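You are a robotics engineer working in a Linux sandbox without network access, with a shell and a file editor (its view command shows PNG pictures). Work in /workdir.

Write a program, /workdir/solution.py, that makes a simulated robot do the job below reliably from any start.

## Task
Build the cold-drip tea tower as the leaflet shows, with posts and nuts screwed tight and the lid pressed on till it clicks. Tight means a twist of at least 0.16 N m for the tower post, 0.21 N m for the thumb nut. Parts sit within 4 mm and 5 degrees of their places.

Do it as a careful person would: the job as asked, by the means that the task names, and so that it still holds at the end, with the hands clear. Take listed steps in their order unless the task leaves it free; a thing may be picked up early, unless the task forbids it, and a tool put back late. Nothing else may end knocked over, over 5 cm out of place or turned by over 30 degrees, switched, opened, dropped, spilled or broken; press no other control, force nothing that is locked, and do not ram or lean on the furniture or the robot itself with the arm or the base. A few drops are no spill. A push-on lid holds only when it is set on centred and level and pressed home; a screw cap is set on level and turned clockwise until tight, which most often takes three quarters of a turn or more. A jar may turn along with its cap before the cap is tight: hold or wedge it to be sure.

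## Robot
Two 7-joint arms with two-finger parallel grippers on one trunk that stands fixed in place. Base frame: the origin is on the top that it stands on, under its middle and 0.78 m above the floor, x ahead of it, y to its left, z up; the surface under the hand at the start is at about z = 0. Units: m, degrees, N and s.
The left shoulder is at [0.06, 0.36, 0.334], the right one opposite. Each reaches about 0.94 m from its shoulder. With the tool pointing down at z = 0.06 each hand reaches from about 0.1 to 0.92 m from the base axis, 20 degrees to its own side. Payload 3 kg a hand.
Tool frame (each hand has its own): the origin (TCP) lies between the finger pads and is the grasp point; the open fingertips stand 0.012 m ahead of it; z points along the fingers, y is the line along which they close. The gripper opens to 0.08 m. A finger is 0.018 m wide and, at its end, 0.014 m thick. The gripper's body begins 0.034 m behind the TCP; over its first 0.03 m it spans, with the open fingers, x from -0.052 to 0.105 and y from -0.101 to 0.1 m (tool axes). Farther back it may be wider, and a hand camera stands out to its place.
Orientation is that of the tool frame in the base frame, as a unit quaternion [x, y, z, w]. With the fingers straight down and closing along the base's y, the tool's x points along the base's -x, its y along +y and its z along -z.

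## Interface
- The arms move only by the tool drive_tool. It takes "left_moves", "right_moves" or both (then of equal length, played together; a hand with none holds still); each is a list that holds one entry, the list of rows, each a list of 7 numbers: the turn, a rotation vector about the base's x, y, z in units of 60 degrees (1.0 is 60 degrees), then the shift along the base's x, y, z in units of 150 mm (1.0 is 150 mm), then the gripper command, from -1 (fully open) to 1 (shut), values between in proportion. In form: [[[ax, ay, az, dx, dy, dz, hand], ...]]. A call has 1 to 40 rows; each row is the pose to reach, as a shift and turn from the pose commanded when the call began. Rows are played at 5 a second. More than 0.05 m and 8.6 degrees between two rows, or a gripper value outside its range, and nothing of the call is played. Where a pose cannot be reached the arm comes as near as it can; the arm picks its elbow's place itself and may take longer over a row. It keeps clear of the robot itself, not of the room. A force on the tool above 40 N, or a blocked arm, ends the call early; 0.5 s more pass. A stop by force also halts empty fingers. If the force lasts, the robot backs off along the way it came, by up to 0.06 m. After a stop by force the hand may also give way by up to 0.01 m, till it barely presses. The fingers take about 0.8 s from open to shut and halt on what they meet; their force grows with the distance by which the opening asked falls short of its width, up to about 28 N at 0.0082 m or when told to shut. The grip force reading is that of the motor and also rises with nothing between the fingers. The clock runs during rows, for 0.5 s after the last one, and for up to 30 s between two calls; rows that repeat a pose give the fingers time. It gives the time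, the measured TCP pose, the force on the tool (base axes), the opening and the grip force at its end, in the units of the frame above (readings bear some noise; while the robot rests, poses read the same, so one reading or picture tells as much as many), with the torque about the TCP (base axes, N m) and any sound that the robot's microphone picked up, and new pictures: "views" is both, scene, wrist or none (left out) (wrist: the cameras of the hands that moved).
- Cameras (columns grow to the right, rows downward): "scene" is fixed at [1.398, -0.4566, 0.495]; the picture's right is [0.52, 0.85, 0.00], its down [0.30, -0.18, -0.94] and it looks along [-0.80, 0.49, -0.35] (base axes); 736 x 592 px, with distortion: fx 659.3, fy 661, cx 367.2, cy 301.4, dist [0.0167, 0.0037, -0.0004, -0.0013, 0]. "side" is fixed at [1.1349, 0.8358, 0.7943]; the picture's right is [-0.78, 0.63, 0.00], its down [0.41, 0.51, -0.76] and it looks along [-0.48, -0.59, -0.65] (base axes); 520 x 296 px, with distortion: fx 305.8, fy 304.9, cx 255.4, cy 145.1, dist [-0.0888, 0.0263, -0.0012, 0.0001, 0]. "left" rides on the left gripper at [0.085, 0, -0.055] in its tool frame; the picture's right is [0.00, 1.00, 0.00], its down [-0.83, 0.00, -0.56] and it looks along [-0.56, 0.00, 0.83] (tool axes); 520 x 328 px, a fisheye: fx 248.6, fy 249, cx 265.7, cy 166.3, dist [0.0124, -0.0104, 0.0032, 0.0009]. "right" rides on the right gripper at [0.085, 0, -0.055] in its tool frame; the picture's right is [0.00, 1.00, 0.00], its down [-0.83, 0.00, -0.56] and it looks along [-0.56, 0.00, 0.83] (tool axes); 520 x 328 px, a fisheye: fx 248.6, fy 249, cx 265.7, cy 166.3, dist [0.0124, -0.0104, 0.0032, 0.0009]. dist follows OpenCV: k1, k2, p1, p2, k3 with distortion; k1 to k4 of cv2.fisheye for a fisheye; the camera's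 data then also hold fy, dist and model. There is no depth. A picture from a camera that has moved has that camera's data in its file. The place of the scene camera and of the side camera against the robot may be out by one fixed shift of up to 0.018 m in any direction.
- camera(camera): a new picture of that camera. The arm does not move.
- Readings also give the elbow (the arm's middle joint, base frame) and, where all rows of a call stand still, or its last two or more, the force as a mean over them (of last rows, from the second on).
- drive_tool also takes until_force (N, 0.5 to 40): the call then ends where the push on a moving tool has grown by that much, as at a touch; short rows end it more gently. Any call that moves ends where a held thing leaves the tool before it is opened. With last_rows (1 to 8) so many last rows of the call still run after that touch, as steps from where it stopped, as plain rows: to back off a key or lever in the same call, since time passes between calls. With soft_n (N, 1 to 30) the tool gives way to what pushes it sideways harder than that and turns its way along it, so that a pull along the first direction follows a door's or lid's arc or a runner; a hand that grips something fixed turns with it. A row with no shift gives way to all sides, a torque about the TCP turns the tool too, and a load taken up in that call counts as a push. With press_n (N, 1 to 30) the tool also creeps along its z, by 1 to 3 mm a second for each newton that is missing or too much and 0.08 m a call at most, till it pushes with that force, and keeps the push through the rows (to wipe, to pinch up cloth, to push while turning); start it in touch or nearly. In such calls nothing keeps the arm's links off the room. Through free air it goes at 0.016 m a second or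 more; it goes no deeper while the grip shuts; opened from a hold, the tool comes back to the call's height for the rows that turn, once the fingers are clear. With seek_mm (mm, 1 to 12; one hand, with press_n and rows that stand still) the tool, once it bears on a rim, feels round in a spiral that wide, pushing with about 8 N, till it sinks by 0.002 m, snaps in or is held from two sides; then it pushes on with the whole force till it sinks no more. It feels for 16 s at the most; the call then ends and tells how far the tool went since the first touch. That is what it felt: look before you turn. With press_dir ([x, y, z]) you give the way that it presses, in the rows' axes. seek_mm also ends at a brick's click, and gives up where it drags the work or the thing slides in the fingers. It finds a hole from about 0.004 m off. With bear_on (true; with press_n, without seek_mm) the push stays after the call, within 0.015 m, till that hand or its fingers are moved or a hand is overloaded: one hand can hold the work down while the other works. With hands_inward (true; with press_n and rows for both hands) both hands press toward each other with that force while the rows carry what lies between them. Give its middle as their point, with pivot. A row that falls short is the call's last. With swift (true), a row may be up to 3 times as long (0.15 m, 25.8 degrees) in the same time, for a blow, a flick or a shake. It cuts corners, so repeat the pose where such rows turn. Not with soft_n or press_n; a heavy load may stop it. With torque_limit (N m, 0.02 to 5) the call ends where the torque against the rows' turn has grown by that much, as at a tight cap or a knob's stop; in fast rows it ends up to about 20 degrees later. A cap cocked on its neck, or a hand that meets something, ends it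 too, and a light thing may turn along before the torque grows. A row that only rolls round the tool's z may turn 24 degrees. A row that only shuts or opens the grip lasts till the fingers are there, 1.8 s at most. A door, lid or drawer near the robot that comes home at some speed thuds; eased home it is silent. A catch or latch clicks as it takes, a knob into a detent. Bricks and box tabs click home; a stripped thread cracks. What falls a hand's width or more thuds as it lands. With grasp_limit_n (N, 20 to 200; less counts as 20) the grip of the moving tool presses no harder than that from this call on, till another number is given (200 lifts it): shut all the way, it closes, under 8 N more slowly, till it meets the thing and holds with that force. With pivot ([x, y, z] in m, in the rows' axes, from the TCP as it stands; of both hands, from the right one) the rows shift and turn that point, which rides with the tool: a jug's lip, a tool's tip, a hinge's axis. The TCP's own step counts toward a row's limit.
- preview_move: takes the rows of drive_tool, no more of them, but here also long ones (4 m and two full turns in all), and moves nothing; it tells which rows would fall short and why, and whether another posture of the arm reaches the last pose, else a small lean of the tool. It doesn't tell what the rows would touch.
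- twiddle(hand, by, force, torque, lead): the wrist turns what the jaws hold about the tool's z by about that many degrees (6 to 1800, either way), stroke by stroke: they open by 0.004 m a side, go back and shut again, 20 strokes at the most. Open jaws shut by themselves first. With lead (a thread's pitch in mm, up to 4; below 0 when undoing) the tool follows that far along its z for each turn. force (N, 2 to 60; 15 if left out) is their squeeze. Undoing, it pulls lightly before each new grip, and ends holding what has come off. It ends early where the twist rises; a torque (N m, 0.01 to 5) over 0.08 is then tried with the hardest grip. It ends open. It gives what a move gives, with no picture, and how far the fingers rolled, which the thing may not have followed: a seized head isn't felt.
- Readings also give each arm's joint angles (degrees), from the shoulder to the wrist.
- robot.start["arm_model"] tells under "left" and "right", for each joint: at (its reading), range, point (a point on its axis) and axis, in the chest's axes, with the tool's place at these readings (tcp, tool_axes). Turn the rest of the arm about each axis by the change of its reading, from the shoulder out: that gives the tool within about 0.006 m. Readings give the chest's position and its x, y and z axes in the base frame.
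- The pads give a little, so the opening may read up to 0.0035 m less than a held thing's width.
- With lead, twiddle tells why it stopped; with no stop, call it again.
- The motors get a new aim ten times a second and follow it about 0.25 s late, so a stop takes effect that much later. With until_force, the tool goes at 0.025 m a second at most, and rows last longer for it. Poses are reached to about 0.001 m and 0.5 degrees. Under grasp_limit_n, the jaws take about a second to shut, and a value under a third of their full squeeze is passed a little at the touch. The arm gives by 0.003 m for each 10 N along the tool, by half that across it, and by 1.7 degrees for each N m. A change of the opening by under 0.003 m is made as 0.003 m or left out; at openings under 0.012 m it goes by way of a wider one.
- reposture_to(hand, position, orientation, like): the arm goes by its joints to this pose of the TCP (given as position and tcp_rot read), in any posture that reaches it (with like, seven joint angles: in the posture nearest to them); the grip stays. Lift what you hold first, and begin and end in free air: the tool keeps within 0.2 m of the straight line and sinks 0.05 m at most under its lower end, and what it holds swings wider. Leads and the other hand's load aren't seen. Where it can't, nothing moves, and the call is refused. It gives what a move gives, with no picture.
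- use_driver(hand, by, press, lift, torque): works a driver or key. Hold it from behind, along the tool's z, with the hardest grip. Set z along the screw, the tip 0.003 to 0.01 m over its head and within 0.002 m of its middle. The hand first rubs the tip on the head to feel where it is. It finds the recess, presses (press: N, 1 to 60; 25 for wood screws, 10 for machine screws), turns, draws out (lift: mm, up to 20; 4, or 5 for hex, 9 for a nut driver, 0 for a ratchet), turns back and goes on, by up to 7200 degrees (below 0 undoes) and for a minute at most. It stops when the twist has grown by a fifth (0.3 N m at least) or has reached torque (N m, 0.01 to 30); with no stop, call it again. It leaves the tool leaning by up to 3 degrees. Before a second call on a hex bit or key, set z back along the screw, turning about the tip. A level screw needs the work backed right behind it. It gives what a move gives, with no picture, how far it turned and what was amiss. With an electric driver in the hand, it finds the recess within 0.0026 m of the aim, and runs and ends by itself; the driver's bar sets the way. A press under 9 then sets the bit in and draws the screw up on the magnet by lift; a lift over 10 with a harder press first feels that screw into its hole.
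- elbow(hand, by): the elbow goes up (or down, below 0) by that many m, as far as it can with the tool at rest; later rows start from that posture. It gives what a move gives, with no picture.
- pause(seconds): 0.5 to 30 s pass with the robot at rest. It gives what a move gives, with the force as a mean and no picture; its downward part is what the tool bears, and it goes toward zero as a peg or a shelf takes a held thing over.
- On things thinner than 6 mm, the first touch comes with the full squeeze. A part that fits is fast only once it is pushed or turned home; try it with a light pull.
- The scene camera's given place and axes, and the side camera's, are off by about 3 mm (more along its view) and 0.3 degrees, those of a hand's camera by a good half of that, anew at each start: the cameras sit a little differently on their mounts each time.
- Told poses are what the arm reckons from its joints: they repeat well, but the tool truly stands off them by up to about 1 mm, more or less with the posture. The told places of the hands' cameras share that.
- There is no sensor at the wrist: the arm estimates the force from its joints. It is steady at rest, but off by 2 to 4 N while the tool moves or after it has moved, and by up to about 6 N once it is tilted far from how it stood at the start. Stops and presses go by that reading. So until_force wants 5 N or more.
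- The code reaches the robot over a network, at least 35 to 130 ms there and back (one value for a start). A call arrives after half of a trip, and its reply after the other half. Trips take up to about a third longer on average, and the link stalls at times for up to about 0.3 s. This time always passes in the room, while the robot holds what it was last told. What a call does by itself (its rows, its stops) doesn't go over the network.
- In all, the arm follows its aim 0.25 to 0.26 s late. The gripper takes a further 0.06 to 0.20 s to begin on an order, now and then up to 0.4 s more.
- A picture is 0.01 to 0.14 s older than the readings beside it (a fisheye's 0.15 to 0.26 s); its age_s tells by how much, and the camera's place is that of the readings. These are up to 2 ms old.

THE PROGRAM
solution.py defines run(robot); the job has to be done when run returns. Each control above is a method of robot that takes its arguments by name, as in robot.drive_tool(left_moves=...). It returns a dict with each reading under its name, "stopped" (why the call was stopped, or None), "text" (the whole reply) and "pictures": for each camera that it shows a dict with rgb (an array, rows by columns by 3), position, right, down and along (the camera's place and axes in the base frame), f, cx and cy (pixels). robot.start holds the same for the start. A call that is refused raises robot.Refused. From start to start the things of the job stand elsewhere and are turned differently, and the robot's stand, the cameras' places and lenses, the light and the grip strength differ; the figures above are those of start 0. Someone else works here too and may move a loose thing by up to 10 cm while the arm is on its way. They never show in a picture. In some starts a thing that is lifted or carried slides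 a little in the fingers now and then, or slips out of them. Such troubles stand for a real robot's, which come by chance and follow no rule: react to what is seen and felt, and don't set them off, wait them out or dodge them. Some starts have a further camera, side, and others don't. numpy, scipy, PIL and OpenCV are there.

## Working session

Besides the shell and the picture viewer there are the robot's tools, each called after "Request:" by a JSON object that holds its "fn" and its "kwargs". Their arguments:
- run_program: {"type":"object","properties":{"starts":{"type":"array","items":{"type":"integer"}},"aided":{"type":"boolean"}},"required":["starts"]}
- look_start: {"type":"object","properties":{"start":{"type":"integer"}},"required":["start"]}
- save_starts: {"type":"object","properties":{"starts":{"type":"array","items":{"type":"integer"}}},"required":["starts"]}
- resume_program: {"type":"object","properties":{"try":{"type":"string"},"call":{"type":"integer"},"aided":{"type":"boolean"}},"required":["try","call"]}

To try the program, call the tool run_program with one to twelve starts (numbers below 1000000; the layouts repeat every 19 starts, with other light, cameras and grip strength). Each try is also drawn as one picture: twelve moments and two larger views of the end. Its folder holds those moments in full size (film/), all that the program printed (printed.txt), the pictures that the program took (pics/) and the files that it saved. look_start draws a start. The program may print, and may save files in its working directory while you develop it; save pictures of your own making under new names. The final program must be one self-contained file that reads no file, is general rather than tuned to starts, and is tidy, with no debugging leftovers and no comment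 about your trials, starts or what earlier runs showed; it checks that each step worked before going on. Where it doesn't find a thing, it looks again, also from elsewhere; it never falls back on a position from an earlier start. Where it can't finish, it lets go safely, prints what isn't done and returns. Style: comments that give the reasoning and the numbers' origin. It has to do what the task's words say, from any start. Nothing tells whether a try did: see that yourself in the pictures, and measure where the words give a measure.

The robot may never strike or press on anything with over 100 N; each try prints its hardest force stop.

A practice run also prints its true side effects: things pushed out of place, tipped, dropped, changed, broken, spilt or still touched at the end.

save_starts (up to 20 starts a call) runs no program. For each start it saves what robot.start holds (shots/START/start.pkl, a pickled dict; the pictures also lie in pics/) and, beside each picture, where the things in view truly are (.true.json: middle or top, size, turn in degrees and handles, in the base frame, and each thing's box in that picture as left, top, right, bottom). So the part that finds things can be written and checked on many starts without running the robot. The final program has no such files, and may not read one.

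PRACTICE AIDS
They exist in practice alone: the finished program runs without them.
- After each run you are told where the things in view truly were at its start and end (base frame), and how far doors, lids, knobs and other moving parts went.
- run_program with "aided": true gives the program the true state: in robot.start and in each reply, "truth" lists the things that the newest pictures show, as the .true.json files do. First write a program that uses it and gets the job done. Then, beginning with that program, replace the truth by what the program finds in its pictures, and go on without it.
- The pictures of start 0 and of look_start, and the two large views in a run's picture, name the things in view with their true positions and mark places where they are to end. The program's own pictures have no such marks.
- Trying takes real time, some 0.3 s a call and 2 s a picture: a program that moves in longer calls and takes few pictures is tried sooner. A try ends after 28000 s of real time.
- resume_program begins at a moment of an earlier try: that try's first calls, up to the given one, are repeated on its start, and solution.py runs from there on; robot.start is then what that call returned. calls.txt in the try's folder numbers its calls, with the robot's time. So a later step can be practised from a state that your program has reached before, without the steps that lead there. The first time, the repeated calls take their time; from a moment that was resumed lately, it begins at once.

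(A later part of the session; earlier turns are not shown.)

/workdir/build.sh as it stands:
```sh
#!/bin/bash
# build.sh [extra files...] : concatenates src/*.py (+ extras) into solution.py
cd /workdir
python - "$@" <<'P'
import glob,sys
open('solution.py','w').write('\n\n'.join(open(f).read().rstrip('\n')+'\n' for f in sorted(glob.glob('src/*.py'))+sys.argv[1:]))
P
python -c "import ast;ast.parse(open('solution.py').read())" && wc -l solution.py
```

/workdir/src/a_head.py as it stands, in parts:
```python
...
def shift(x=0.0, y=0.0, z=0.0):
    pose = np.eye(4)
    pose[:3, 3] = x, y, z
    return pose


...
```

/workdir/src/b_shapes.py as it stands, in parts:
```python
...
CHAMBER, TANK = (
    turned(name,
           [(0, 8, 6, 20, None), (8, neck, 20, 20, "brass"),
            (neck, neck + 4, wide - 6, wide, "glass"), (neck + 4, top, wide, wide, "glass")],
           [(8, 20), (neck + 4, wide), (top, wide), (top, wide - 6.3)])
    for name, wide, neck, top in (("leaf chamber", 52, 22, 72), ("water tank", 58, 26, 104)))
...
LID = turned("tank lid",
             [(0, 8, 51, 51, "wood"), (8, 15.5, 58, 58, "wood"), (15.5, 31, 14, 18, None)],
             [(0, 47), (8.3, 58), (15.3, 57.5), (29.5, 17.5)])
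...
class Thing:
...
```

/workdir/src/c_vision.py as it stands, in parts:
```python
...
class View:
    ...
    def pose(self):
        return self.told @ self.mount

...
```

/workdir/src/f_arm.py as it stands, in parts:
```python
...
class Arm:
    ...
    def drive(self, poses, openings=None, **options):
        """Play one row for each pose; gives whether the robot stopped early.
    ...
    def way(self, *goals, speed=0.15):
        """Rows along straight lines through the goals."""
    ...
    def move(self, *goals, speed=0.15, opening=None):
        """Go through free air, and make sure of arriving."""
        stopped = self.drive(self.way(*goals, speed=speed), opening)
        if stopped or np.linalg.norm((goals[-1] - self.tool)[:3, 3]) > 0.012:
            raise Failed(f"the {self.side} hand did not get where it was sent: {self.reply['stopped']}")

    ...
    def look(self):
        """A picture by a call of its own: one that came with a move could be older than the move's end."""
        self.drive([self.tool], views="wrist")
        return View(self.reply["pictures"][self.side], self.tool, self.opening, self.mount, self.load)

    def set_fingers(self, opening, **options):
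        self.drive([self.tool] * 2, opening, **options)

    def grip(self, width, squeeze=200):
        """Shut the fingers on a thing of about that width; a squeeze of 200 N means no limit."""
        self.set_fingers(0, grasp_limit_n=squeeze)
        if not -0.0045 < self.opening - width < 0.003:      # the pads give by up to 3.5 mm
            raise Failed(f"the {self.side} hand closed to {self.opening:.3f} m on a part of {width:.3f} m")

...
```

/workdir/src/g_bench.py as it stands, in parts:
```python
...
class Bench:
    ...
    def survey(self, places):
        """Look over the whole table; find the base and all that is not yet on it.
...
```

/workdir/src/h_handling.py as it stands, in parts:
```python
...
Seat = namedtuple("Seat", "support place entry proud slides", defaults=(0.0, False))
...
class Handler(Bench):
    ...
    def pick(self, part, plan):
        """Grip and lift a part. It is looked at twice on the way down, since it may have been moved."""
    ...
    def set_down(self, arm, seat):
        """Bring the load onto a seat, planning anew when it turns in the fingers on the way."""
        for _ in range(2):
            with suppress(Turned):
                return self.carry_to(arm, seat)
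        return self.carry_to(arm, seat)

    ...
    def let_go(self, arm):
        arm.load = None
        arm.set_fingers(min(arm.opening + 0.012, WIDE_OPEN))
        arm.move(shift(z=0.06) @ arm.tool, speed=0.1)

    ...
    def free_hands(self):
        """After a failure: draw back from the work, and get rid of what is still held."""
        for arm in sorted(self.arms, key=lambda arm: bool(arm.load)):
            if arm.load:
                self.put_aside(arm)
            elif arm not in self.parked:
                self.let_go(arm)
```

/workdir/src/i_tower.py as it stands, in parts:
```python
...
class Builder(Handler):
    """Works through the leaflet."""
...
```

Request:
{"fn": "run_program", "kwargs": {"starts": [4,8,12,14], "aided": true}}

```text
start 4: the program ran to its end; ended at 2385 s after 1288 calls; force stops 0; side effects: none; picture: runs/022_start4/film.png
truly, at the start (base frame, m): tower base middle [0.672, 0.114, 0.017], turned 93.0 degrees; pale shelf middle [0.686, 0.283, 0.012], turned -175.0 degrees; dark shelf middle [0.623, 0.441, 0.017], turned -70.0 degrees; tea carafe middle [0.559, 0.015, 0.031], turned -84.0 degrees; steel funnel middle [0.795, -0.374, 0.014], turned 140.0 degrees; leaf chamber middle [0.708, -0.184, 0.027], turned -43.0 degrees; filter stone middle [0.782, 0.02, 0.019], turned 1.0 degrees; drip spreader middle [0.768, -0.083, 0.009], turned 147.0 degrees; water tank middle [0.518, -0.138, 0.036], turned 90.0 degrees; tower post middle [0.62, -0.31, 0.115], turned 90.0 degrees; thumb nut middle [0.849, -0.114, 0.008], turned -166.0 degrees; tower post middle [0.62, -0.255, 0.115], turned 90.0 degrees; thumb nut middle [0.806, 0.144, 0.008], turned -87.0 degrees; tank lid middle [0.78, -0.237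, 0.016], turned -139.0 degrees; teapot lid middle [0.397, 0.181, 0.116], turned 150.0 degrees; parts block middle [0.62, -0.2, 0.017], turned 90.0 degrees
truly, at the end (base frame, m): tower base middle [0.67, 0.113, 0.017], turned 91.0 degrees; pale shelf middle [0.669, 0.112, 0.121], turned -88.0 degrees; dark shelf middle [0.67, 0.112, 0.221], turned -89.0 degrees; tea carafe middle [0.671, 0.113, 0.046], turned 44.0 degrees; steel funnel middle [0.67, 0.113, 0.075], turned -141.0 degrees; leaf chamber middle [0.67, 0.112, 0.141], turned 72.0 degrees; filter stone middle [0.672, 0.113, 0.15], turned -110.0 degrees; drip spreader middle [0.671, 0.112, 0.179], turned -52.0 degrees; water tank middle [0.671, 0.113, 0.253], turned -162.0 degrees; tower post middle [0.668, 0.193, 0.131], turned -159.0 degrees; thumb nut middle [0.672, 0.033, 0.235], turned 107.0 degrees; tower post middle [0.672, 0.033, 0.131], turned 127.0 degrees; thumb nut middle [0.668, 0.192, 0.235], turned -104.0 degrees; tank lid middle [0.671, 0.113, 0.313], turned -148.0 degrees; tasting bowl middle [0.44, 0.54, 0.015], turned 90.0 degrees
real 2320 s 12 inspect tower base m0.68/0.38 d[-0.1  0.2  0.6] T0.1 err[-0.7 -0.6  0.6] trueT0 
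  #1287 v312 inspect tank lid m0.66/0.20 d[ 0.3  0.2 -0.2] T0.4 err[-0.8 -0.1 -0.1] trueT0 
The tea tower is built.

start 8: the program ran to its end; ended at 1650 s after 834 calls; force stops 0; side effects: none; picture: runs/022_start8/film.png
truly, at the start (base frame, m): tower base middle [0.495, 0.066, 0.017], turned -100.0 degrees; pale shelf middle [0.556, 0.396, 0.018], turned 99.0 degrees; dark shelf middle [0.441, 0.415, 0.018], turned -98.0 degrees; tea carafe middle [0.635, 0.081, 0.031], turned -154.0 degrees; steel funnel middle [0.581, -0.147, 0.014], turned 88.0 degrees; leaf chamber middle [0.563, -0.354, 0.036], turned 29.0 degrees; filter stone middle [0.613, -0.246, 0.019], turned 91.0 degrees; drip spreader middle [0.688, -0.063, 0.009], turned -59.0 degrees; water tank middle [0.361, -0.115, 0.03], turned 90.0 degrees; tower post middle [0.47, -0.31, 0.115], turned 90.0 degrees; thumb nut middle [0.663, 0.216, 0.008], turned -173.0 degrees; tower post middle [0.47, -0.255, 0.115], turned 90.0 degrees; thumb nut middle [0.436, 0.223, 0.008], turned 23.0 degrees; tank lid middle [0.668, -0.343, 0.016], turned 167.0 degrees; teapot lid middle [0.247, 0.181, 0.116], turned 150.0 degrees; shelf rest middle [0.511, 0.389, 0.006], turned 99.0 degrees
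truly, at the end (base frame, m): tower base middle [0.498, 0.058, 0.017], turned -106.0 degrees; pale shelf middle [0.498, 0.058, 0.121], turned 74.0 degrees; dark shelf middle [0.498, 0.058, 0.221], turned 74.0 degrees; tea carafe middle [0.498, 0.057, 0.046], turned 125.0 degrees; steel funnel middle [0.498, 0.058, 0.075], turned 150.0 degrees; leaf chamber middle [0.498, 0.058, 0.141], turned -135.0 degrees; filter stone middle [0.497, 0.059, 0.15], turned 170.0 degrees; drip spreader middle [0.498, 0.059, 0.179], turned -134.0 degrees; water tank middle [0.498, 0.057, 0.253], turned 143.0 degrees; tower post middle [0.52, 0.135, 0.131], turned -6.0 degrees; thumb nut middle [0.477, -0.019, 0.235], turned -46.0 degrees; tower post middle [0.477, -0.019, 0.131], turned 2.0 degrees; thumb nut middle [0.52, 0.135, 0.235], turned -83.0 degrees; tank lid middle [0.498, 0.057, 0.313], turned 15.0 degrees; tasting bowl middle [0.29, 0.54, 0.015], turned 90.0 degrees
real 1707 s 213 inspect tower base m0.74/0.40 d[ 0.3  0.3 -0.1] T0.0 err[ 0.3 -1.  -0.1] trueT0 
  #832 v213 inspect tank lid m0.68/0.26 d[-0.2 -0.2  0.5] T0.5 err[ 0.2 -0.4 -0.1] trueT0 
The tea tower is built.

start 12: the program ran to its end; ended at 1775 s after 876 calls; force stops 0; side effects: none; picture: runs/022_start12/film.png
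truly, at the start (base frame, m): tower base middle [0.605, 0.115, 0.017], turned 92.0 degrees; pale shelf middle [0.638, 0.372, 0.018], turned 99.0 degrees; dark shelf middle [0.549, 0.358, 0.018], turned 99.0 degrees; tea carafe middle [0.378, -0.017, 0.031], turned 58.0 degrees; steel funnel middle [0.676, -0.318, 0.014], turned 124.0 degrees; leaf chamber middle [0.611, -0.35, 0.027], turned 64.0 degrees; filter stone middle [0.453, -0.432, 0.019], turned 87.0 degrees; drip spreader middle [0.706, -0.198, 0.009], turned -111.0 degrees; water tank middle [0.638, -0.108, 0.033], turned 133.0 degrees; tower post middle [0.498, -0.311, 0.115], turned 83.0 degrees; thumb nut middle [0.736, -0.022, 0.008], turned 33.0 degrees; tower post middle [0.504, -0.256, 0.115], turned 83.0 degrees; thumb nut middle [0.732, 0.368, 0.008], turned 48.0 degrees; tank lid middle [0.711, -0.101, 0.016], turned 174.0 degrees; parts block middle [0.51, -0.202, 0.017], turned 83.0 degrees; teapot lid middle [0.297, 0.181, 0.116], turned 150.0 degrees
truly, at the end (base frame, m): tower base middle [0.603, 0.114, 0.017], turned 91.0 degrees; pale shelf middle [0.604, 0.114, 0.121], turned 91.0 degrees; dark shelf middle [0.604, 0.114, 0.221], turned 91.0 degrees; tea carafe middle [0.603, 0.114, 0.046], turned 136.0 degrees; steel funnel middle [0.603, 0.115, 0.075], turned 93.0 degrees; leaf chamber middle [0.604, 0.114, 0.141], turned 54.0 degrees; filter stone middle [0.605, 0.115, 0.15], turned -24.0 degrees; drip spreader middle [0.605, 0.114, 0.179], turned 149.0 degrees; water tank middle [0.604, 0.114, 0.253], turned -169.0 degrees; tower post middle [0.601, 0.194, 0.131], turned -112.0 degrees; thumb nut middle [0.605, 0.034, 0.235], turned 75.0 degrees; tower post middle [0.605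, 0.034, 0.131], turned 177.0 degrees; thumb nut middle [0.601, 0.194, 0.235], turned -22.0 degrees; tank lid middle [0.604, 0.114, 0.313], turned -164.0 degrees; tasting bowl middle [0.34, 0.54, 0.015], turned 90.0 degrees
real 1739 s 5 v238 inspect tower base m0.70/0.42 d[-0.2  0.1 -0.2] T0.1 err[-0.4 -1.2 -0.2] trueT0 
  #875 v238 inspect tank lid m0.66/0.24 d[0.3 0.1 0.1] T0.2 err[-0.6 -1.2 -0.6] trueT0 
The tea tower is built.

start 14: the program ran to its end; ended at 1490 s after 821 calls; force stops 0; side effects: none; picture: runs/022_start14/film.png
truly, at the start (base frame, m): tower base middle [0.72, 0.195, 0.017], turned 90.0 degrees; pale shelf middle [0.71, 0.467, 0.018], turned -80.0 degrees; dark shelf middle [0.582, 0.532, 0.015], turned 95.0 degrees; tea carafe middle [0.543, 0.162, 0.031], turned 17.0 degrees; steel funnel middle [0.658, -0.235, 0.014], turned 59.0 degrees; leaf chamber middle [0.604, -0.023, 0.036], turned -7.0 degrees; filter stone middle [0.68, -0.123, 0.019], turned -128.0 degrees; drip spreader middle [0.801, -0.107, 0.009], turned -134.0 degrees; water tank middle [0.534, 0.054, 0.06], turned 90.0 degrees; tower post middle [0.533, -0.161, 0.115], turned 90.0 degrees; thumb nut middle [0.557, 0.331, 0.008], turned -59.0 degrees; tower post middle [0.533, -0.106, 0.115], turned 90.0 degrees; thumb nut middle [0.716, -0.003, 0.008], turned -73.0 degrees; tank lid middle [0.773, -0.227, 0.016], turned 86.0 degrees; teapot lid middle [0.347, 0.281, 0.116], turned 150.0 degrees; leaflet middle [0.322, -0.211, 0.133], turned 92.0 degrees
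truly, at the end (base frame, m): tower base middle [0.719, 0.196, 0.017], turned 89.0 degrees; pale shelf middle [0.719, 0.196, 0.121], turned -91.0 degrees; dark shelf middle [0.719, 0.196, 0.221], turned -91.0 degrees; tea carafe middle [0.719, 0.196, 0.046], turned 36.0 degrees; steel funnel middle [0.719, 0.195, 0.075], turned -55.0 degrees; leaf chamber middle [0.719, 0.196, 0.141], turned -46.0 degrees; filter stone middle [0.72, 0.196, 0.15], turned -74.0 degrees; drip spreader middle [0.719, 0.196, 0.179], turned 161.0 degrees; water tank middle [0.719, 0.197, 0.253], turned -105.0 degrees; tower post middle [0.717, 0.116, 0.131], turned -175.0 degrees; thumb nut middle [0.72, 0.276, 0.235], turned 90.0 degrees; tower post middle [0.72, 0.276, 0.131], turned -148.0 degrees; thumb nut middle [0.717, 0.116, 0.235], turned -167.0 degrees; tank lid middle [0.719, 0.197, 0.315], turned 36.0 degrees; tasting bowl middle [0.39, 0.64, 0.015], turned 90.0 degrees; tasting bowl middle [0.25, 0.55, 0.015], turned 90.0 degrees
real 1518 s #820 v204 inspect tower base m0.74/0.39 d[-0.1 -0.8  0.4] T0.0 err[0.  0.2 0.4] trueT0 
  #820 v204 inspect tank lid m0.65/0.27 d[0.1 0.3 0.6] T0.2 err[ 0.2 -0.5 -1.5] trueT0 
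The tea tower is built.
```

```bash
cd /workdir && for s in 4 8 12 14; do echo == $s; grep -v '^  #' runs/022_start$s/log.txt | cut -c1-260; done; grep -n "press_home\|heard" runs/022_start14/spy.txt | cut -c1-220 | tail -12;  grep  "heard" runs/022_start{4,8,12}/spy.txt | cut -c1-260
```

```text
== 4
#59 EXAMINE leaf chamber [0.451 0.526 0.035] T0 m0.29 -> T39 m0.22 (T69 m0.19) err[-253.8  724.2    4.1] trueT46
#68 EXAMINE leaf chamber [ 0.708 -0.184  0.027] T43 m0.63 -> T46 m0.73 (T134 m0.32) err[-0.5 -0.2  0.5] trueT46
#77 EXAMINE water tank [ 0.517 -0.138  0.035] T67 m0.55 -> T67 m0.71 (T113 m0.44) err[-0.6  0.2  0.2] trueT67
#77 survey base 69; leafl 38 T60; teapo 0; sprea 88; shelf 87 T12; block 81; shelf 80 T6; caraf 76; bowl 75; stone 73; nut 72; funne 70; bowl 70; bowl 68; nut 68; lid 65; post 47; post 45; beake 29; chamb 73 T46; tank 71 T67
#77 PICK relay tower post [ 0.62  -0.31   0.114] right pitch0 h193 cost2.9
#101 PICK relay filter stone [0.781 0.019 0.019] right pitch15 h36 cost3.6
#134 PICK relay thumb nut [ 0.849 -0.114  0.008] right pitch30 h17 cost7.7
#156 PICK relay thumb nut [0.806 0.144 0.008] left pitch0 h15 cost3.9
#179 PICK fit_next tower post [ 0.62  -0.255  0.114] right pitch0 h193 cost3.0
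#280 PICK fit_next tower post [ 0.48 -0.02  0.11] left pitch0 h193 cost2.9
#360 PICK fit_next tea carafe [0.559 0.015 0.032] right pitch0 h58 cost2.0
#384 PICK fit_next steel funnel [ 0.795 -0.374  0.015] right pitch0 h28 cost2.0
#405 PICK fit_next pale shelf [0.686 0.282 0.012] left pitch0 h18 cost7.3
#435 PICK fit_next leaf chamber [ 0.708 -0.184  0.027] right pitch20 h64 cost4.1
#458 PICK fit_next filter stone [0.4   0.02  0.018] left pitch0 h42 cost2.9
#482 PICK fit_next drip spreader [ 0.767 -0.083  0.01 ] right pitch0 h20 cost1.9
#505 PICK fit_next dark shelf [0.622 0.44  0.017] left pitch0 h15 cost0.5
#532 PICK fit_next thumb nut [0.56  0.1   0.008] right pitch0 h15 cost3.2
#676 PICK fit_next thumb nut [0.52  0.22  0.007] left pitch0 h15 cost2.6
Setback: the thumb nut is not seen in its place.
#771 survey base 62; leafl 25 T60; teapo 0; block 92; bowl 73; bowl 71; bowl 70; tank 51 T67; lid 47; beake 23
#771 PICK relay tank lid [ 0.78  -0.237  0.016] right pitch0 h29 cost1.9
Setback: the thumb nut does not get tight.
#1002 EXAMINE water tank [ 0.517 -0.138  0.036] T67 m0.31 -> T67 m0.69 (T113 m0.34) err[-1.   0.   0.3] trueT67
#1002 survey base 60; leafl 56 T60; teapo 0; block 87; bowl 74; bowl 72; bowl 71; lid 62; beake 28; tank 69 T67
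#1085 PICK fit_next water tank [ 0.517 -0.138  0.036] right pitch90 h65 cost9.2
Setback: the tower base is not where it was.
#1138 survey base 66; leafl 38 T60; teapo 0; block 93; lid 77; bowl 74; bowl 71; bowl 70; tank 57 T69; beake 24
#1138 PICK fit_next water tank [ 0.517 -0.14   0.035] right pitch90 h65 cost9.2
Setback: the tower base is not where it was.
#1190 survey base 66; leafl 30 T60; teapo 0; block 92; lid 74; bowl 72; bowl 70; bowl 68; tank 59 T69; beake 23
#1190 PICK fit_next water tank [ 0.517 -0.142  0.035] left pitch65 h96 cost7.5
Setback: the water tank is not seen in its place.
#1246 survey base 46; leafl 62 T60; teapo 0; block 93; bowl 74; bowl 73; bowl 69; lid 62; beake 27; tank 26
#1248 PICK fit_next tank lid [ 0.52  -0.021  0.016] left pitch0 h29 cost1.8
The tea tower is built.
== 8
#62 EXAMINE water tank [ 0.333 -0.116  0.029] T87 m0.47 -> T90 m0.29 (T22 m0.17) err[-30.2  -0.4  -0. ] trueT90
#72 EXAMINE water tank [0.111 0.355 0.06 ] T128 m0.35 -> T69 m0.10 (T35 m0.10) err[-263.2  451.7   10.5] trueT90
#80 EXAMINE water tank [0.11  0.326 0.037] T73 m0.27 -> T37 m0.13 (T3 m0.09) err[-264.1  458.6   17.2] trueT90
#80 survey base 67; leafl 41 T60; teapo 0; sprea 88; shelf 87; block 83; funne 81; shelf 79 T2; chamb 79; bowl 76; stone 76; nut 76; caraf 74; bowl 74; nut 72; lid 69; bowl 60; post 52; post 46; beake 28
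#80 PICK relay thumb nut [0.436 0.222 0.007] right pitch0 h15 cost2.4
#101 PICK fit_next tower post [ 0.47  -0.256  0.114] right pitch0 h193 cost3.3
#196 PICK fit_next tower post [ 0.47  -0.311  0.115] right pitch0 h193 cost3.3
#299 PICK fit_next tea carafe [0.635 0.08  0.031] right pitch0 h58 cost3.7
#322 PICK fit_next steel funnel [ 0.58  -0.148  0.016] right pitch0 h28 cost2.3
#343 PICK fit_next pale shelf [0.555 0.395 0.018] left pitch0 h15 cost4.0
Setback: the pale shelf has slipped out of the left hand.
#395 EXAMINE pale shelf [0.556 0.399 0.018] T0 m0.87 -> T0 m0.86 (T0 m0.86) err[-0.4 -0.7  0. ] trueT0
#405 EXAMINE water tank [ 0.371 -0.11   0.028] T90 m0.50 -> T90 m0.65 (T53 m0.18) err[-0.4 -1.3  0.1] trueT90
#405 survey base 74; leafl 36 T60; teapo 0; block 92; sprea 86; stone 78; shelf 77; bowl 76; bowl 76; nut 74; bowl 74; chamb 73; nut 72; lid 70; beake 30; shelf 86; tank 65 T90
#405 PICK fit_next pale shelf [0.556 0.399 0.018] left pitch0 h15 cost4.0
#431 PICK fit_next leaf chamber [ 0.563 -0.355  0.037] right pitch0 h56 cost1.0
#453 PICK fit_next filter stone [ 0.612 -0.247  0.018] right pitch0 h42 cost1.5
#474 PICK fit_next drip spreader [ 0.688 -0.064  0.009] right pitch0 h20 cost1.3
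#496 PICK fit_next dark shelf [0.441 0.414 0.018] left pitch0 h15 cost1.3
#524 PICK fit_next thumb nut [0.662 0.215 0.007] left pitch0 h15 cost2.3
#670 PICK fit_next thumb nut [0.359 0.021 0.007] right pitch0 h15 cost3.2
#775 PICK fit_next water tank [ 0.372 -0.11   0.029] right pitch90 h65 cost10.4
#802 PICK fit_next tank lid [ 0.668 -0.345  0.015] right pitch0 h29 cost1.6
The tea tower is built.
== 12
#59 EXAMINE leaf chamber [ 0.621 -0.361  0.036] T0 m0.24 -> T90 m0.71 (T59 m0.27) err[-0.6 -0.4 -0.3] trueT90
#67 EXAMINE water tank [ 0.638 -0.109  0.033] T75 m0.53 -> T75 m0.68 (T38 m0.16) err[ 0.3 -0.7  0.7] trueT75
#67 survey base 67; leafl 52 T60; teapo 0; sprea 92; shelf 90; nut 82; block 80; shelf 80; funne 78; nut 77; caraf 76; bowl 72; bowl 70; bowl 63; stone 59; lid 53; post 47; post 36; beake 26; chamb 71 T90; tank 68 T75
#67 PICK relay thumb nut [ 0.736 -0.023  0.007] right pitch0 h15 cost2.6
#86 PICK fit_next tower post [ 0.504 -0.257  0.115] right pitch0 h193 cost3.1
#180 PICK fit_next tower post [ 0.497 -0.312  0.115] right pitch0 h193 cost4.0
#277 PICK fit_next tea carafe [ 0.378 -0.018  0.032] left pitch0 h58 cost1.7
#299 PICK fit_next steel funnel [ 0.676 -0.32   0.014] right pitch0 h28 cost1.8
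Setback: the steel funnel is not where it was.
#346 EXAMINE steel funnel [ 0.733 -0.362  0.014] T0 m0.67 -> T0 m0.73 (T149 m0.33) err[-0.  -0.3 -0.5] trueT0
#346 survey base 71; leafl 48 T60; teapo 0; block 93; sprea 89; shelf 88 T1; shelf 80; nut 80; bowl 75; stone 72; nut 71; bowl 65; bowl 59; chamb 56 T90; tank 47 T74; lid 45; beake 27; funne 73
#346 PICK fit_next steel funnel [ 0.733 -0.36   0.014] right pitch0 h28 cost1.7
#366 PICK fit_next pale shelf [0.638 0.37  0.017] left pitch0 h15 cost3.9
#394 PICK fit_next leaf chamber [ 0.611 -0.351  0.027] right pitch65 h64 cost6.4
Setback: the leaf chamber is not seen in its place.
#447 survey base 68; leafl 57 T60; teapo 0; block 94; sprea 88; nut 79; shelf 78; stone 72; bowl 70; nut 66; bowl 60; bowl 55; lid 53; tank 51 T75; chamb 35; beake 23
#449 PICK fit_next filter stone [ 0.453 -0.433  0.019] right pitch0 h42 cost2.3
Setback: the filter stone has slipped out of the right hand.
#499 EXAMINE filter stone [ 0.452 -0.437  0.019] T0 m0.67 -> T0 m0.83 (T124 m0.19) err[-0.  -0.2 -0.6] trueT0
#499 survey base 70; leafl 51 T60; teapo 0; block 92; sprea 90; nut 83; nut 82; shelf 80 T1; bowl 72; bowl 67; bowl 63; lid 52; tank 50 T75; stone 83
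#499 PICK fit_next filter stone [ 0.452 -0.436  0.018] right pitch0 h42 cost2.3
#519 PICK fit_next drip spreader [ 0.705 -0.199  0.009] right pitch0 h20 cost1.1
#540 PICK fit_next dark shelf [0.549 0.357 0.017] left pitch0 h15 cost0.5
#567 PICK fit_next thumb nut [0.481 0.019 0.007] right pitch0 h15 cost1.8
#695 PICK fit_next thumb nut [0.732 0.367 0.007] left pitch0 h15 cost1.7
#819 PICK fit_next water tank [ 0.638 -0.109  0.033] right pitch50 h96 cost4.8
#841 PICK fit_next tank lid [ 0.711 -0.102  0.015] right pitch0 h29 cost2.2
The tea tower is built.
== 14
#50 survey base 76; leafl 58 T60; teapo 0; shelf 86 T1; sprea 86; shelf 82 T12; nut 82; funne 82; stone 79; caraf 78; bowl 78; lid 76; bowl 76; bowl 75; nut 74; block 73; chamb 72; tank 50; post 49; post 46; beake 24
#50 PICK relay steel funnel [ 0.658 -0.235  0.015] right pitch0 h28 cost1.6
#70 PICK relay tank lid [ 0.773 -0.227  0.015] right pitch15 h32 cost2.3
#89 PICK fit_next tower post [ 0.534 -0.106  0.113] left pitch0 h193 cost2.9
#186 PICK fit_next tower post [ 0.533 -0.161  0.115] left pitch0 h193 cost2.9
#280 PICK fit_next tea carafe [0.544 0.163 0.031] left pitch0 h58 cost1.7
#304 PICK fit_next steel funnel [ 0.56  -0.26   0.013] left pitch0 h28 cost4.6
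#325 PICK fit_next pale shelf [0.71  0.468 0.018] left pitch0 h15 cost3.9
Setback: the pale shelf has slipped out of the left hand.
#375 EXAMINE pale shelf [0.71  0.472 0.017] T3 m0.84 -> T0 m0.85 (T0 m0.85) err[0.7 0.8 0.2] trueT0
#375 survey base 70; leafl 52 T60; teapo 0; block 88; shelf 82 T12; nut 81; sprea 79; lid 79; bowl 77; bowl 76; stone 75; bowl 75; nut 74; chamb 69; tank 50; beake 28; shelf 85
#375 PICK fit_next pale shelf [0.71  0.471 0.018] left pitch0 h15 cost3.9
#401 PICK fit_next leaf chamber [ 0.604 -0.023  0.036] left pitch0 h56 cost0.9
#423 PICK fit_next filter stone [ 0.68  -0.123  0.018] left pitch0 h42 cost2.4
#444 PICK fit_next drip spreader [ 0.801 -0.107  0.009] right pitch45 h20 cost7.8
#476 PICK fit_next dark shelf [0.583 0.533 0.015] left pitch0 h18 cost2.6
#504 PICK fit_next thumb nut [0.558 0.332 0.007] left pitch0 h15 cost1.5
#649 PICK fit_next thumb nut [ 0.717 -0.003  0.007] left pitch0 h15 cost2.0
#766 PICK fit_next water tank [0.534 0.054 0.06 ] left pitch0 h84 cost1.2
#787 PICK fit_next tank lid [0.439 0.14  0.015] left pitch0 h29 cost2.5
The tea tower is built.
806:#810 t1471 move<let_go<fit_next<build l [0.718, 0.197, 0.3857] F[0.4, 0.6, 1.3] T[-0.21, 0.09, -0.16] w0.029 g0.0 q[12, 21, 3, 82, -2, 75, -156] {'heard': 'snap'}
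808:#812 t1474 set_fingers<reach_for<press_home<fasten l [0.7182, 0.197, 0.3858] F[0.6, 0.6, 1.7] T[-0.22, 0.11, -0.15] w0.029 g0.0 q[12, 21, 3, 82, -2, 75, -156] 
809:#813 t1477 take_posture<travel<reach_for<press_home l [0.7187, 0.1968, 0.3709] F[1.3, 0.9, 0.5] T[-0.18, 0.15, -0.16] w0.029 g0.0 q[16, 23, -2, 82, 1, 75, -68] 
810:#814 t1477 move<reach_for<press_home<fasten l [0.7194, 0.1972, 0.3709] F[1.8, 0.3, 1.0] T[-0.14, 0.21, -0.19] w0.029 g0.0 q[16, 23, -2, 81, 1, 76, -68] 
811:#815 t1480 lower<reach_for<press_home<fasten l [0.7194, 0.1967, 0.3309] F[-0.3, 0.8, 0.6] T[-0.1, -0.01, -0.03] w0.029 g0.1 q[16, 24, -2, 86, 1, 70, -68] 
812:#816 t1483 press_home<fasten<build<run l [0.7198, 0.1965, 0.3276] F[0.1, 0.6, 3.7] T[-0.2, 0.1, -0.06] w0.029 g0.3 q[15, 24, -2, 87, 1, 69, -68] {'stopped': "stopped in row 15 (left hand): the force on the tool chang
813:#817 t1484 move<press_home<fasten<build l [0.7187, 0.1974, 0.33] F[-0.5, 0.4, -0.3] T[-0.1, 0.02, -0.13] w0.029 g0.0 q[15, 24, -2, 86, 1, 70, -68] 
814:#818 t1485 set_fingers<let_go<press_home<fasten l [0.7186, 0.1974, 0.33] F[-0.5, 0.4, -0.4] T[-0.09, 0.01, -0.15] w0.041 g0.0 q[15, 24, -2, 86, 1, 70, -68] 
815:#819 t1486 move<let_go<press_home<fasten l [0.718, 0.1973, 0.3903] F[0.5, 0.6, -0.3] T[-0.1, 0.1, -0.24] w0.041 g0.0 q[15, 23, -2, 79, 0, 79, -68] 
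816:#820 t1487 look<inspect<press_home<fasten l [0.7181, 0.1972, 0.3903] F[0.3, 0.5, 0.2] T[-0.08, 0.06, -0.24] w0.041 g0.0 q[15, 23, -2, 79, 0, 79, -68] 
runs/022_start4/spy.txt:#1283 t2378 press_home<fasten<build<run l [0.6697, 0.1118, 0.3253] F[-1.5, -1.9, 4.3] T[0.24, 0.05, 0.19] w0.0289 g0.2 q[22, 20, 1, 93, 0, 67, 63] {'stopped': "stopped in row 16 (left hand): the force on the tool changed by as much as w
runs/022_start8/spy.txt:#828 t1640 press_home<fasten<build<run r [0.4988, 0.0573, 0.3258] F[1.1, -0.9, 0.5] T[0.21, 0.06, 0.01] w0.0288 g0.0 q[44, 10, 0, 107, 0, 63, -11] {'stopped': "stopped in row 15 (right hand): the force on the tool changed by as much as 
runs/022_start12/spy.txt:#869 t1764 press_home<fasten<build<run l [0.6034, 0.1132, 0.3256] F[3.2, -0.7, 3.3] T[-0.07, 0.32, -0.01] w0.0273 g0.0 q[22, 8, 2, 109, 0, 62, -44] {'stopped': "stopped in row 16 (left hand): the force on the tool changed by as much as
```

```bash
cd /workdir && sed -n 796,813p runs/022_start14/spy.txt | sed 's/ q\[[^]]*\]//; s/ T\[[^]]*\]//' | cut -c1-420; tail -12 runs/022_start14/log.txt; grep -h "heard" runs/022_start{4,8,12}/spy.txt runs/015*/spy.txt| sed 's/ q\[[^]]*\]//; s/ T\[[^]]*\]//; s/stopped in row.*was asked for//' | cut -c1-330
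```

```text
#800 t1455 move<travel<carry_to<set_down l [0.4401, 0.1401, 0.4489] F[0.2, 0.6, -0.2] w0.017 g25.4 
#801 t1458 take_posture<travel<carry_to<set_down l [0.6283, 0.174, 0.3581] F[1.4, -0.4, -0.3] w0.017 g26.3 
#802 t1460 take_posture<travel<carry_to<set_down l [0.7185, 0.1966, 0.5259] F[0.1, 0.6, 0.3] w0.017 g25.5 
#803 t1461 look<carry_to<set_down<fit_next l [0.7186, 0.1967, 0.5256] F[0.2, 0.4, 0.0] w0.017 g26.3 
#804 t1464 move<carry_to<set_down<fit_next l [0.7186, 0.1982, 0.3465] F[0.6, 0.3, 0.1] w0.017 g25.8 
#805 t1464 look<check_load<carry_to<set_down l [0.7186, 0.1981, 0.3468] F[0.6, 0.2, -0.1] w0.017 g26.1 
#806 t1466 move<carry_to<set_down<fit_next l [0.7195, 0.1973, 0.3368] F[2.1, -0.4, 0.6] w0.017 g26.3 
#807 t1468 carry_to<set_down<fit_next<build l [0.7183, 0.1976, 0.3286] F[0.1, -0.4, 4.2] w0.017 g25.8 
#808 t1468 look<check_load<carry_to<set_down l [0.7183, 0.1976, 0.3286] F[0.0, -0.4, 4.0] w0.017 g25.7 
#809 t1470 set_fingers<let_go<fit_next<build l [0.7185, 0.1976, 0.3276] F[0.1, 0.4, 3.2] w0.029 g0.1 
#810 t1471 move<let_go<fit_next<build l [0.718, 0.197, 0.3857] F[0.4, 0.6, 1.3] w0.029 g0.0 {'heard': 'snap'}
#811 t1472 look<inspect<fit_next<build l [0.7182, 0.197, 0.3858] F[0.6, 0.5, 1.7] w0.029 g0.0 
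#812 t1474 set_fingers<reach_for<press_home<fasten l [0.7182, 0.197, 0.3858] F[0.6, 0.6, 1.7] w0.029 g0.0 
#813 t1477 take_posture<travel<reach_for<press_home l [0.7187, 0.1968, 0.3709] F[1.3, 0.9, 0.5] w0.029 g0.0 
#814 t1477 move<reach_for<press_home<fasten l [0.7194, 0.1972, 0.3709] F[1.8, 0.3, 1.0] w0.029 g0.0 
#815 t1480 lower<reach_for<press_home<fasten l [0.7194, 0.1967, 0.3309] F[-0.3, 0.8, 0.6] w0.029 g0.1 
#816 t1483 press_home<fasten<build<run l [0.7198, 0.1965, 0.3276] F[0.1, 0.6, 3.7] w0.029 g0.3 {'stopped': "stopped in row 15 (left hand): the force on the tool changed by as much as was asked; the commanded pose now lies on the row's line, as far along as the tool got", 'stopped in row 15 (left hand)': "the force on the tool changed by as much as was asked; the commanded pose now lies on the row's line, as far along
#817 t1484 move<press_home<fasten<build l [0.7187, 0.1974, 0.33] F[-0.5, 0.4, -0.3] w0.029 g0.0 
  #794 v198 pick tank lid m0.80/0.21 d[-0.  -0.1  0.2] T0.0 err[ 1.2  0.  -1. ] trueT0 
  #799 v199 hold tank lid m0.54 slip[ 0.3  0.5 -0.3] piv[ 0.  -1.6 -0. ] err[ 0.1 -0.4 -0.4] trueT0 
  #803 v200 hold tank lid m0.51 slip[0.  0.  0.3] piv[-0.  -0.3 -0. ] err[ 0.2  0.3 -0.1] trueT1 
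  #805 v201 hold tank lid m0.47 slip[-0.1  0.3  0.2] piv[ 0.   0.1 -0. ] err[ 0.2  0.4 -0. ] trueT2 
  #805 v201 check_load tower base m0.74/0.43 d[-0.2  0.  -0.1] T0.0 err[ 0.4  0.9 -0.1] trueT0 
  #808 v202 hold tank lid m0.46 slip[ 0.1 -0.2 -0.1] piv[-0.  -0.2 -0. ] err[ 1.   0.1 -0.1] trueT2 
  #808 v202 check_load tower base m0.71/0.42 d[-0.  -0.1  0. ] T0.0 err[0.3 0.9 0. ] trueT0 
  #811 v203 inspect tower base m0.71/0.46 d[-0.2  0.2 -0.1] T0.0 err[ 0.1  1.  -0.1] trueT0 
  #811 v203 inspect tank lid m0.67/0.14 d[-0.6  0.2 -2. ] T0.4 err[-0.5  0.  -1.6] trueT0 
  #820 v204 inspect tower base m0.74/0.39 d[-0.1 -0.8  0.4] T0.0 err[0.  0.2 0.4] trueT0 
  #820 v204 inspect tank lid m0.65/0.27 d[0.1 0.3 0.6] T0.2 err[ 0.2 -0.5 -1.5] trueT0 
The tea tower is built.
#1283 t2378 press_home<fasten<build<run l [0.6697, 0.1118, 0.3253] F[-1.5, -1.9, 4.3] w0.0289 g0.2 {'stopped': "stopped in row 16 (left hand): the force on the tool changed by as much as was asked; the commanded pose now lies on the row's line, as far along as the tool got", 'heard': 'snap', 'stopped in row 16 (left hand)': "the
#828 t1640 press_home<fasten<build<run r [0.4988, 0.0573, 0.3258] F[1.1, -0.9, 0.5] w0.0288 g0.0 {'stopped': "stopped in row 15 (right hand): the force on the tool changed by as much as was asked; the commanded pose now lies on the row's line, as far along as the tool got", 'heard': 'snap', 'stopped in row 15 (right hand)': "the
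#869 t1764 press_home<fasten<build<run l [0.6034, 0.1132, 0.3256] F[3.2, -0.7, 3.3] w0.0273 g0.0 {'stopped': "stopped in row 16 (left hand): the force on the tool changed by as much as was asked; the commanded pose now lies on the row's line, as far along as the tool got", 'heard': 'snap', 'stopped in row 16 (left hand)': "the f
#772 t1442 press_lid<fit_next<build<run l [0.5723, 0.227, 0.3257] F[0.5, -0.5, 0.2] w0.0248 g0.0 {'stopped': "stopped in row 13 (left hand): the force on the tool changed by as much as was asked; the commanded pose now lies on the row's line, as far along as the tool got", 'heard': 'snap', 'stopped in row 13 (left hand)': "the f
#669 t1266 press_lid<fit_next<build<run r [0.5186, 0.1335, 0.3261] F[-0.9, -0.5, 1.4] w0.0247 g0.0 {'stopped': "stopped in row 12 (right hand): the force on the tool changed by as much as was asked; the commanded pose now lies on the row's line, as far along as the tool got", 'heard': 'snap', 'stopped in row 12 (right hand)': "t
#707 t1280 press_lid<fit_next<build<run r [0.5263, 0.0954, 0.3263] F[-1.1, 0.5, 1.8] w0.025 g0.4 {'stopped': "stopped in row 14 (right hand): the force on the tool changed by as much as was asked; the commanded pose now lies on the row's line, as far along as the tool got", 'heard': 'snap', 'stopped in row 14 (right hand)': "the
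```

```bash
cd /workdir && ls runs/022_start14; tail -15 runs/022_start14/calls.txt | cut -c1-200; grep -h "heard" runs/*/spy.txt | grep -o "'heard': '[^']*'" | sort | uniq -c
```

```text
calls.txt
film
film.png
log.pkl
log.txt
pics
printed.txt
solution.py
spy.txt
803 1467.5 s drive_tool
804 1468.2 s drive_tool
805 1470.2 s drive_tool
806 1471.4 s drive_tool
807 1472.1 s drive_tool
808 1473.7 s drive_tool
809 1476.6 s reposture_to
810 1477.3 s drive_tool
811 1479.7 s drive_tool
812 1483.3 s drive_tool
813 1484.2 s drive_tool
814 1485.3 s drive_tool
815 1486.5 s drive_tool
816 1487.2 s drive_tool
817 1490.0 s reposture_to
      7 'heard': 'snap'
      1 'heard': 'thud'
```

```bash
cd /workdir && cat > t5.py <<'E'
import pickle,sys
for d in ('022_start14','022_start8','022_start12','022_start4'):
    L=[]
    with open(f'runs/{d}/log.pkl','rb') as f:
        while True:
            try: L.append(pickle.load(f))
            except EOFError: break
    print(d)
    for e in L[-3:]:
        T={t['name']:t for t in e['truth']}
        print('  ',e['tag'][:2],[(T[k]['centre'],T[k]['size'][2],T[k]['tilt']) for k in('tank lid','water tank') if k in T])
print(T['tank lid'])
E
python t5.py; for s in 8 12; do tail -22 runs/022_start$s/spy.txt | head -17 | tail -11| sed 's/ q\[[^]]*\]//; s/ T\[[^]]*\]//' | cut -c1-120; done
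```

```text
022_start14
   ['check_load', 'carry_to'] [([0.718, 0.197, 0.315], 0.032, 2), ([0.719, 0.197, 0.253], 0.104, 0)]
   ['inspect', 'fit_next'] [([0.719, 0.197, 0.315], 0.032, 0), ([0.719, 0.197, 0.253], 0.104, 0)]
   ['inspect', 'press_home'] [([0.719, 0.197, 0.315], 0.032, 0), ([0.719, 0.197, 0.253], 0.104, 0)]
022_start8
   ['check_load', 'carry_to'] [([0.498, 0.058, 0.315], 0.032, 1), ([0.498, 0.057, 0.253], 0.104, 0)]
   ['inspect', 'fit_next'] [([0.498, 0.057, 0.315], 0.032, 0), ([0.498, 0.057, 0.253], 0.104, 0)]
   ['inspect', 'press_home'] [([0.498, 0.057, 0.313], 0.032, 0), ([0.498, 0.057, 0.253], 0.104, 0)]
022_start12
   ['inspect', 'fit_next'] [([0.604, 0.113, 0.315], 0.032, 0), ([0.604, 0.114, 0.253], 0.104, 0)]
   ['inspect', 'press_home'] [([0.604, 0.114, 0.313], 0.032, 0), ([0.604, 0.114, 0.253], 0.104, 0)]
   ['inspect', 'press_home'] [([0.604, 0.114, 0.313], 0.032, 0), ([0.604, 0.114, 0.253], 0.104, 0)]
022_start4
   ['check_load', 'carry_to'] [([0.669, 0.112, 0.317], 0.032, 8), ([0.671, 0.113, 0.253], 0.104, 0)]
   ['inspect', 'fit_next'] [([0.671, 0.113, 0.315], 0.032, 0), ([0.671, 0.113, 0.253], 0.104, 0)]
   ['inspect', 'press_home'] [([0.671, 0.113, 0.313], 0.032, 0), ([0.671, 0.113, 0.253], 0.104, 0)]
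{'name': 'tank lid', 'centre': [0.671, 0.113, 0.313], 'size': [0.058, 0.058, 0.032], 'yaw': -148.0, 'tilt': 0, 'foot_top_z': [0.297, 0.329]}
#819 t1623 carry_to<set_down<fit_next<build r [0.4965, 0.058, 0.3285] F[-0.8, 0.0, 2.5] w0.0166 g31.2 
#820 t1624 look<check_load<carry_to<set_down r [0.4965, 0.0579, 0.3284] F[-0.8, -0.2, 2.5] w0.0166 g32.2 
#821 t1627 set_fingers<let_go<fit_next<build r [0.4965, 0.0578, 0.3285] F[-1.4, 0.1, -1.3] w0.0286 g0.1 
#822 t1628 move<let_go<fit_next<build r [0.4966, 0.0577, 0.3866] F[-0.5, 0.5, -2.1] w0.0286 g0.1 
#823 t1628 look<inspect<fit_next<build r [0.4966, 0.0577, 0.3861] F[-0.6, 0.5, -2.1] w0.0286 g0.0 
#824 t1630 set_fingers<reach_for<press_home<fasten r [0.4966, 0.0577, 0.3862] F[-0.6, 0.5, -2.1] w0.0286 g0.0 
#825 t1634 take_posture<travel<reach_for<press_home r [0.4984, 0.0561, 0.3713] F[1.6, -0.9, -0.9] w0.0286 g0.1 
#826 t1634 move<reach_for<press_home<fasten r [0.4975, 0.0565, 0.3718] F[2.0, -0.2, -1.4] w0.0286 g0.0 
#827 t1637 lower<reach_for<press_home<fasten r [0.4981, 0.0571, 0.3307] F[0.3, 0.0, 0.4] w0.0286 g0.0 
#828 t1640 press_home<fasten<build<run r [0.4988, 0.0573, 0.3258] F[1.1, -0.9, 0.5] w0.0288 g0.0 {'stopped': "stopped in
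#829 t1641 move<press_home<fasten<build r [0.4976, 0.0563, 0.3307] F[-1.4, 0.1, -0.8] w0.0286 g0.1 
#861 t1745 move<let_go<fit_next<build r [0.6018, 0.1135, 0.3846] F[-0.9, -0.5, -1.6] w0.0286 g0.0 
#862 t1745 look<inspect<fit_next<build r [0.6019, 0.1136, 0.3849] F[-1.0, -0.5, -1.3] w0.0286 g0.1 
#863 t1750 take_posture<travel<visit<park r [0.6305, -0.3691, 0.4432] F[-0.2, -0.2, -0.6] w0.0286 g0.0 
#864 t1752 take_posture<travel<visit<park r [0.3593, -0.6295, 0.4203] F[0.6, 0.4, -0.8] w0.0286 g0.2 
#865 t1754 set_fingers<reach_for<press_home<fasten l [0.3597, 0.6299, 0.4203] F[1.5, 0.2, 0.2] w0.0273 g0.1 
#866 t1757 take_posture<travel<reach_for<press_home l [0.6031, 0.1127, 0.3708] F[1.3, 1.3, -1.4] w0.0273 g0.1 
#867 t1758 move<reach_for<press_home<fasten l [0.6031, 0.1129, 0.3706] F[1.4, 0.8, -0.4] w0.0273 g0.1 
#868 t1760 lower<reach_for<press_home<fasten l [0.6029, 0.1131, 0.3306] F[1.9, 1.3, 0.5] w0.0273 g0.1 
#869 t1764 press_home<fasten<build<run l [0.6034, 0.1132, 0.3256] F[3.2, -0.7, 3.3] w0.0273 g0.0 {'stopped': "stopped in
#870 t1764 move<press_home<fasten<build l [0.6024, 0.1141, 0.3302] F[2.0, -2.2, -0.3] w0.0273 g0.0 
#871 t1766 set_fingers<let_go<press_home<fasten l [0.6024, 0.1141, 0.3302] F[2.0, -2.2, -0.2] w0.0394 g0.1 
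```

```bash
cd /workdir && cat > p1.py <<'E'
def probe(robot):
    s0=pickle.load(open('/workdir/shots/14/start.pkl','rb'));robot.start={**s0,**robot.start}
    b=Builder(robot);a=b.arms[1];a.asked=a.opening
    def tr(tag):
        a.look();print(tag,a.tool[:3,3],a.reply['left_force'],[(t['name'],t['centre'],t['tilt']) for t in a.reply['truth'] if t['name'] in('tank lid','water tank')],a.sounds)
    tr('start')
    a.move(shift(z=-.058)@a.tool,speed=.05);a.grip(.0175);tr('grip')
    a.move(shift(z=.007)@a.tool,speed=.02);tr('up')
    a.move(shift(z=-.007)@a.tool,speed=.02);a.set_fingers(.028);tr('down')
    t=a.tool
    a.drive(a.way(shift(z=-.035)@t,speed=.008),until_force=36);tr('press')
E
./build.sh devhook.py p1.py
```

```text
2077 solution.py
```

Request:
{"fn": "resume_program", "kwargs": {"try": "022_start14", "call": 816, "aided": true}}

```text
start 14: the program ran to its end; ended at 1509 s after 3 calls; force stops 0; side effects: none; picture: runs/023_start14/film.png
truly, at the start (base frame, m): tower base middle [0.72, 0.195, 0.017], turned 90.0 degrees; pale shelf middle [0.71, 0.467, 0.018], turned -80.0 degrees; dark shelf middle [0.582, 0.532, 0.015], turned 95.0 degrees; tea carafe middle [0.543, 0.162, 0.031], turned 17.0 degrees; steel funnel middle [0.658, -0.235, 0.014], turned 59.0 degrees; leaf chamber middle [0.604, -0.023, 0.036], turned -7.0 degrees; filter stone middle [0.68, -0.123, 0.019], turned -128.0 degrees; drip spreader middle [0.801, -0.107, 0.009], turned -134.0 degrees; water tank middle [0.534, 0.054, 0.06], turned 90.0 degrees; tower post middle [0.533, -0.161, 0.115], turned 90.0 degrees; thumb nut middle [0.557, 0.331, 0.008], turned -59.0 degrees; tower post middle [0.533, -0.106, 0.115], turned 90.0 degrees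; thumb nut middle [0.716, -0.003, 0.008], turned -73.0 degrees; tank lid middle [0.773, -0.227, 0.016], turned 86.0 degrees; teapot lid middle [0.347, 0.281, 0.116], turned 150.0 degrees; leaflet middle [0.322, -0.211, 0.133], turned 92.0 degrees
truly, at the end (base frame, m): tower base middle [0.783, 0.193, 0.017], turned 122.0 degrees; pale shelf middle [0.784, 0.193, 0.121], turned -58.0 degrees; dark shelf middle [0.784, 0.193, 0.221], turned -58.0 degrees; tea carafe middle [0.783, 0.193, 0.046], turned 69.0 degrees; steel funnel middle [0.785, 0.194, 0.075], turned -25.0 degrees; leaf chamber middle [0.785, 0.193, 0.141], turned -13.0 degrees; filter stone middle [0.787, 0.193, 0.15], turned -42.0 degrees; drip spreader middle [0.784, 0.192, 0.179], turned -163.0 degrees; water tank middle [0.539, 0.054, 0.06], turned 100.0 degrees; tower post middle [0.825, 0.126, 0.131], turned -142.0 degrees; thumb nut middle [0.74, 0.261, 0.237], turned -49.0 degrees; tower post middle [0.74, 0.261, 0.131], turned -115.0 degrees; thumb nut middle [0.624, 0.098, 0.008], turned 126.0 degrees; tank lid middle [0.613, 0.194, 0.016], turned 78.0 degrees; parts block middle [0.535, -0.051, 0.017], turned 89.0 degrees; shelf rest middle [0.674, 0.5, 0.006], turned 89.0 degrees
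real 2 s ion.py", line 1066, in grip
    raise Failed(f"the {self.side} hand closed to {self.opening:.3f} m on a part of {width:.3f} m")
<run_path>.Failed: the left hand closed to 0.000 m on a part of 0.018 m
```

```bash
cd /workdir
cat > p1.py <<'E'
def probe(robot):
    b=Builder(robot);b.survey({})
    for k in range(3):
      try:
        lid,tank=(next(t for t in b.loose if t.shape is s) for s in(LID,TANK));seat=Seat(Thing(None,tank.pose),shift(0,0,.096),.008,.003)
        plan=b.plan(lid,seat,True);a=plan.arm;b.pick(lid,plan);b.set_down(a,seat);break
      except Failed as e: print(e);b.free_hands();b.survey({})
    def tr(tag):
        a.look();print('T',tag,a.tool[2,3].round(4),a.reply[a.side+'_force'][2],[(t['centre'][2],t['tilt']) for t in a.reply['truth'] if t['name'] in('tank lid','water tank')],a.sounds)
    tr('set');b.let_go(a);tr('free');a.set_fingers(.0275)
    t=shift(z=tank.pose[2,3]+.096+.033-a.tool[2,3])@a.tool;a.move(t,speed=.05);a.move(t);tr('over')
    def step(dz): a.drive([shift(z=dz)@a.tool]*3)
    for k in range(25):
        step(-.001);tr(k)
        if a.sounds: break
    step(.001*(k+1));tr('off')
    a.drive(a.way(shift(z=-.035)@t,speed=.008),until_force=29);tr('press')
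    a.move(shift(z=-.002)@t);a.grip(.0175);tr('grip')
    a.move(shift(z=.007)@a.tool,speed=.02);tr('up')
    a.move(shift(z=-.007)@a.tool,speed=.02);a.set_fingers(.028);tr('down')
E
./build.sh devhook.py p1.py
```

```text
2086 solution.py
```

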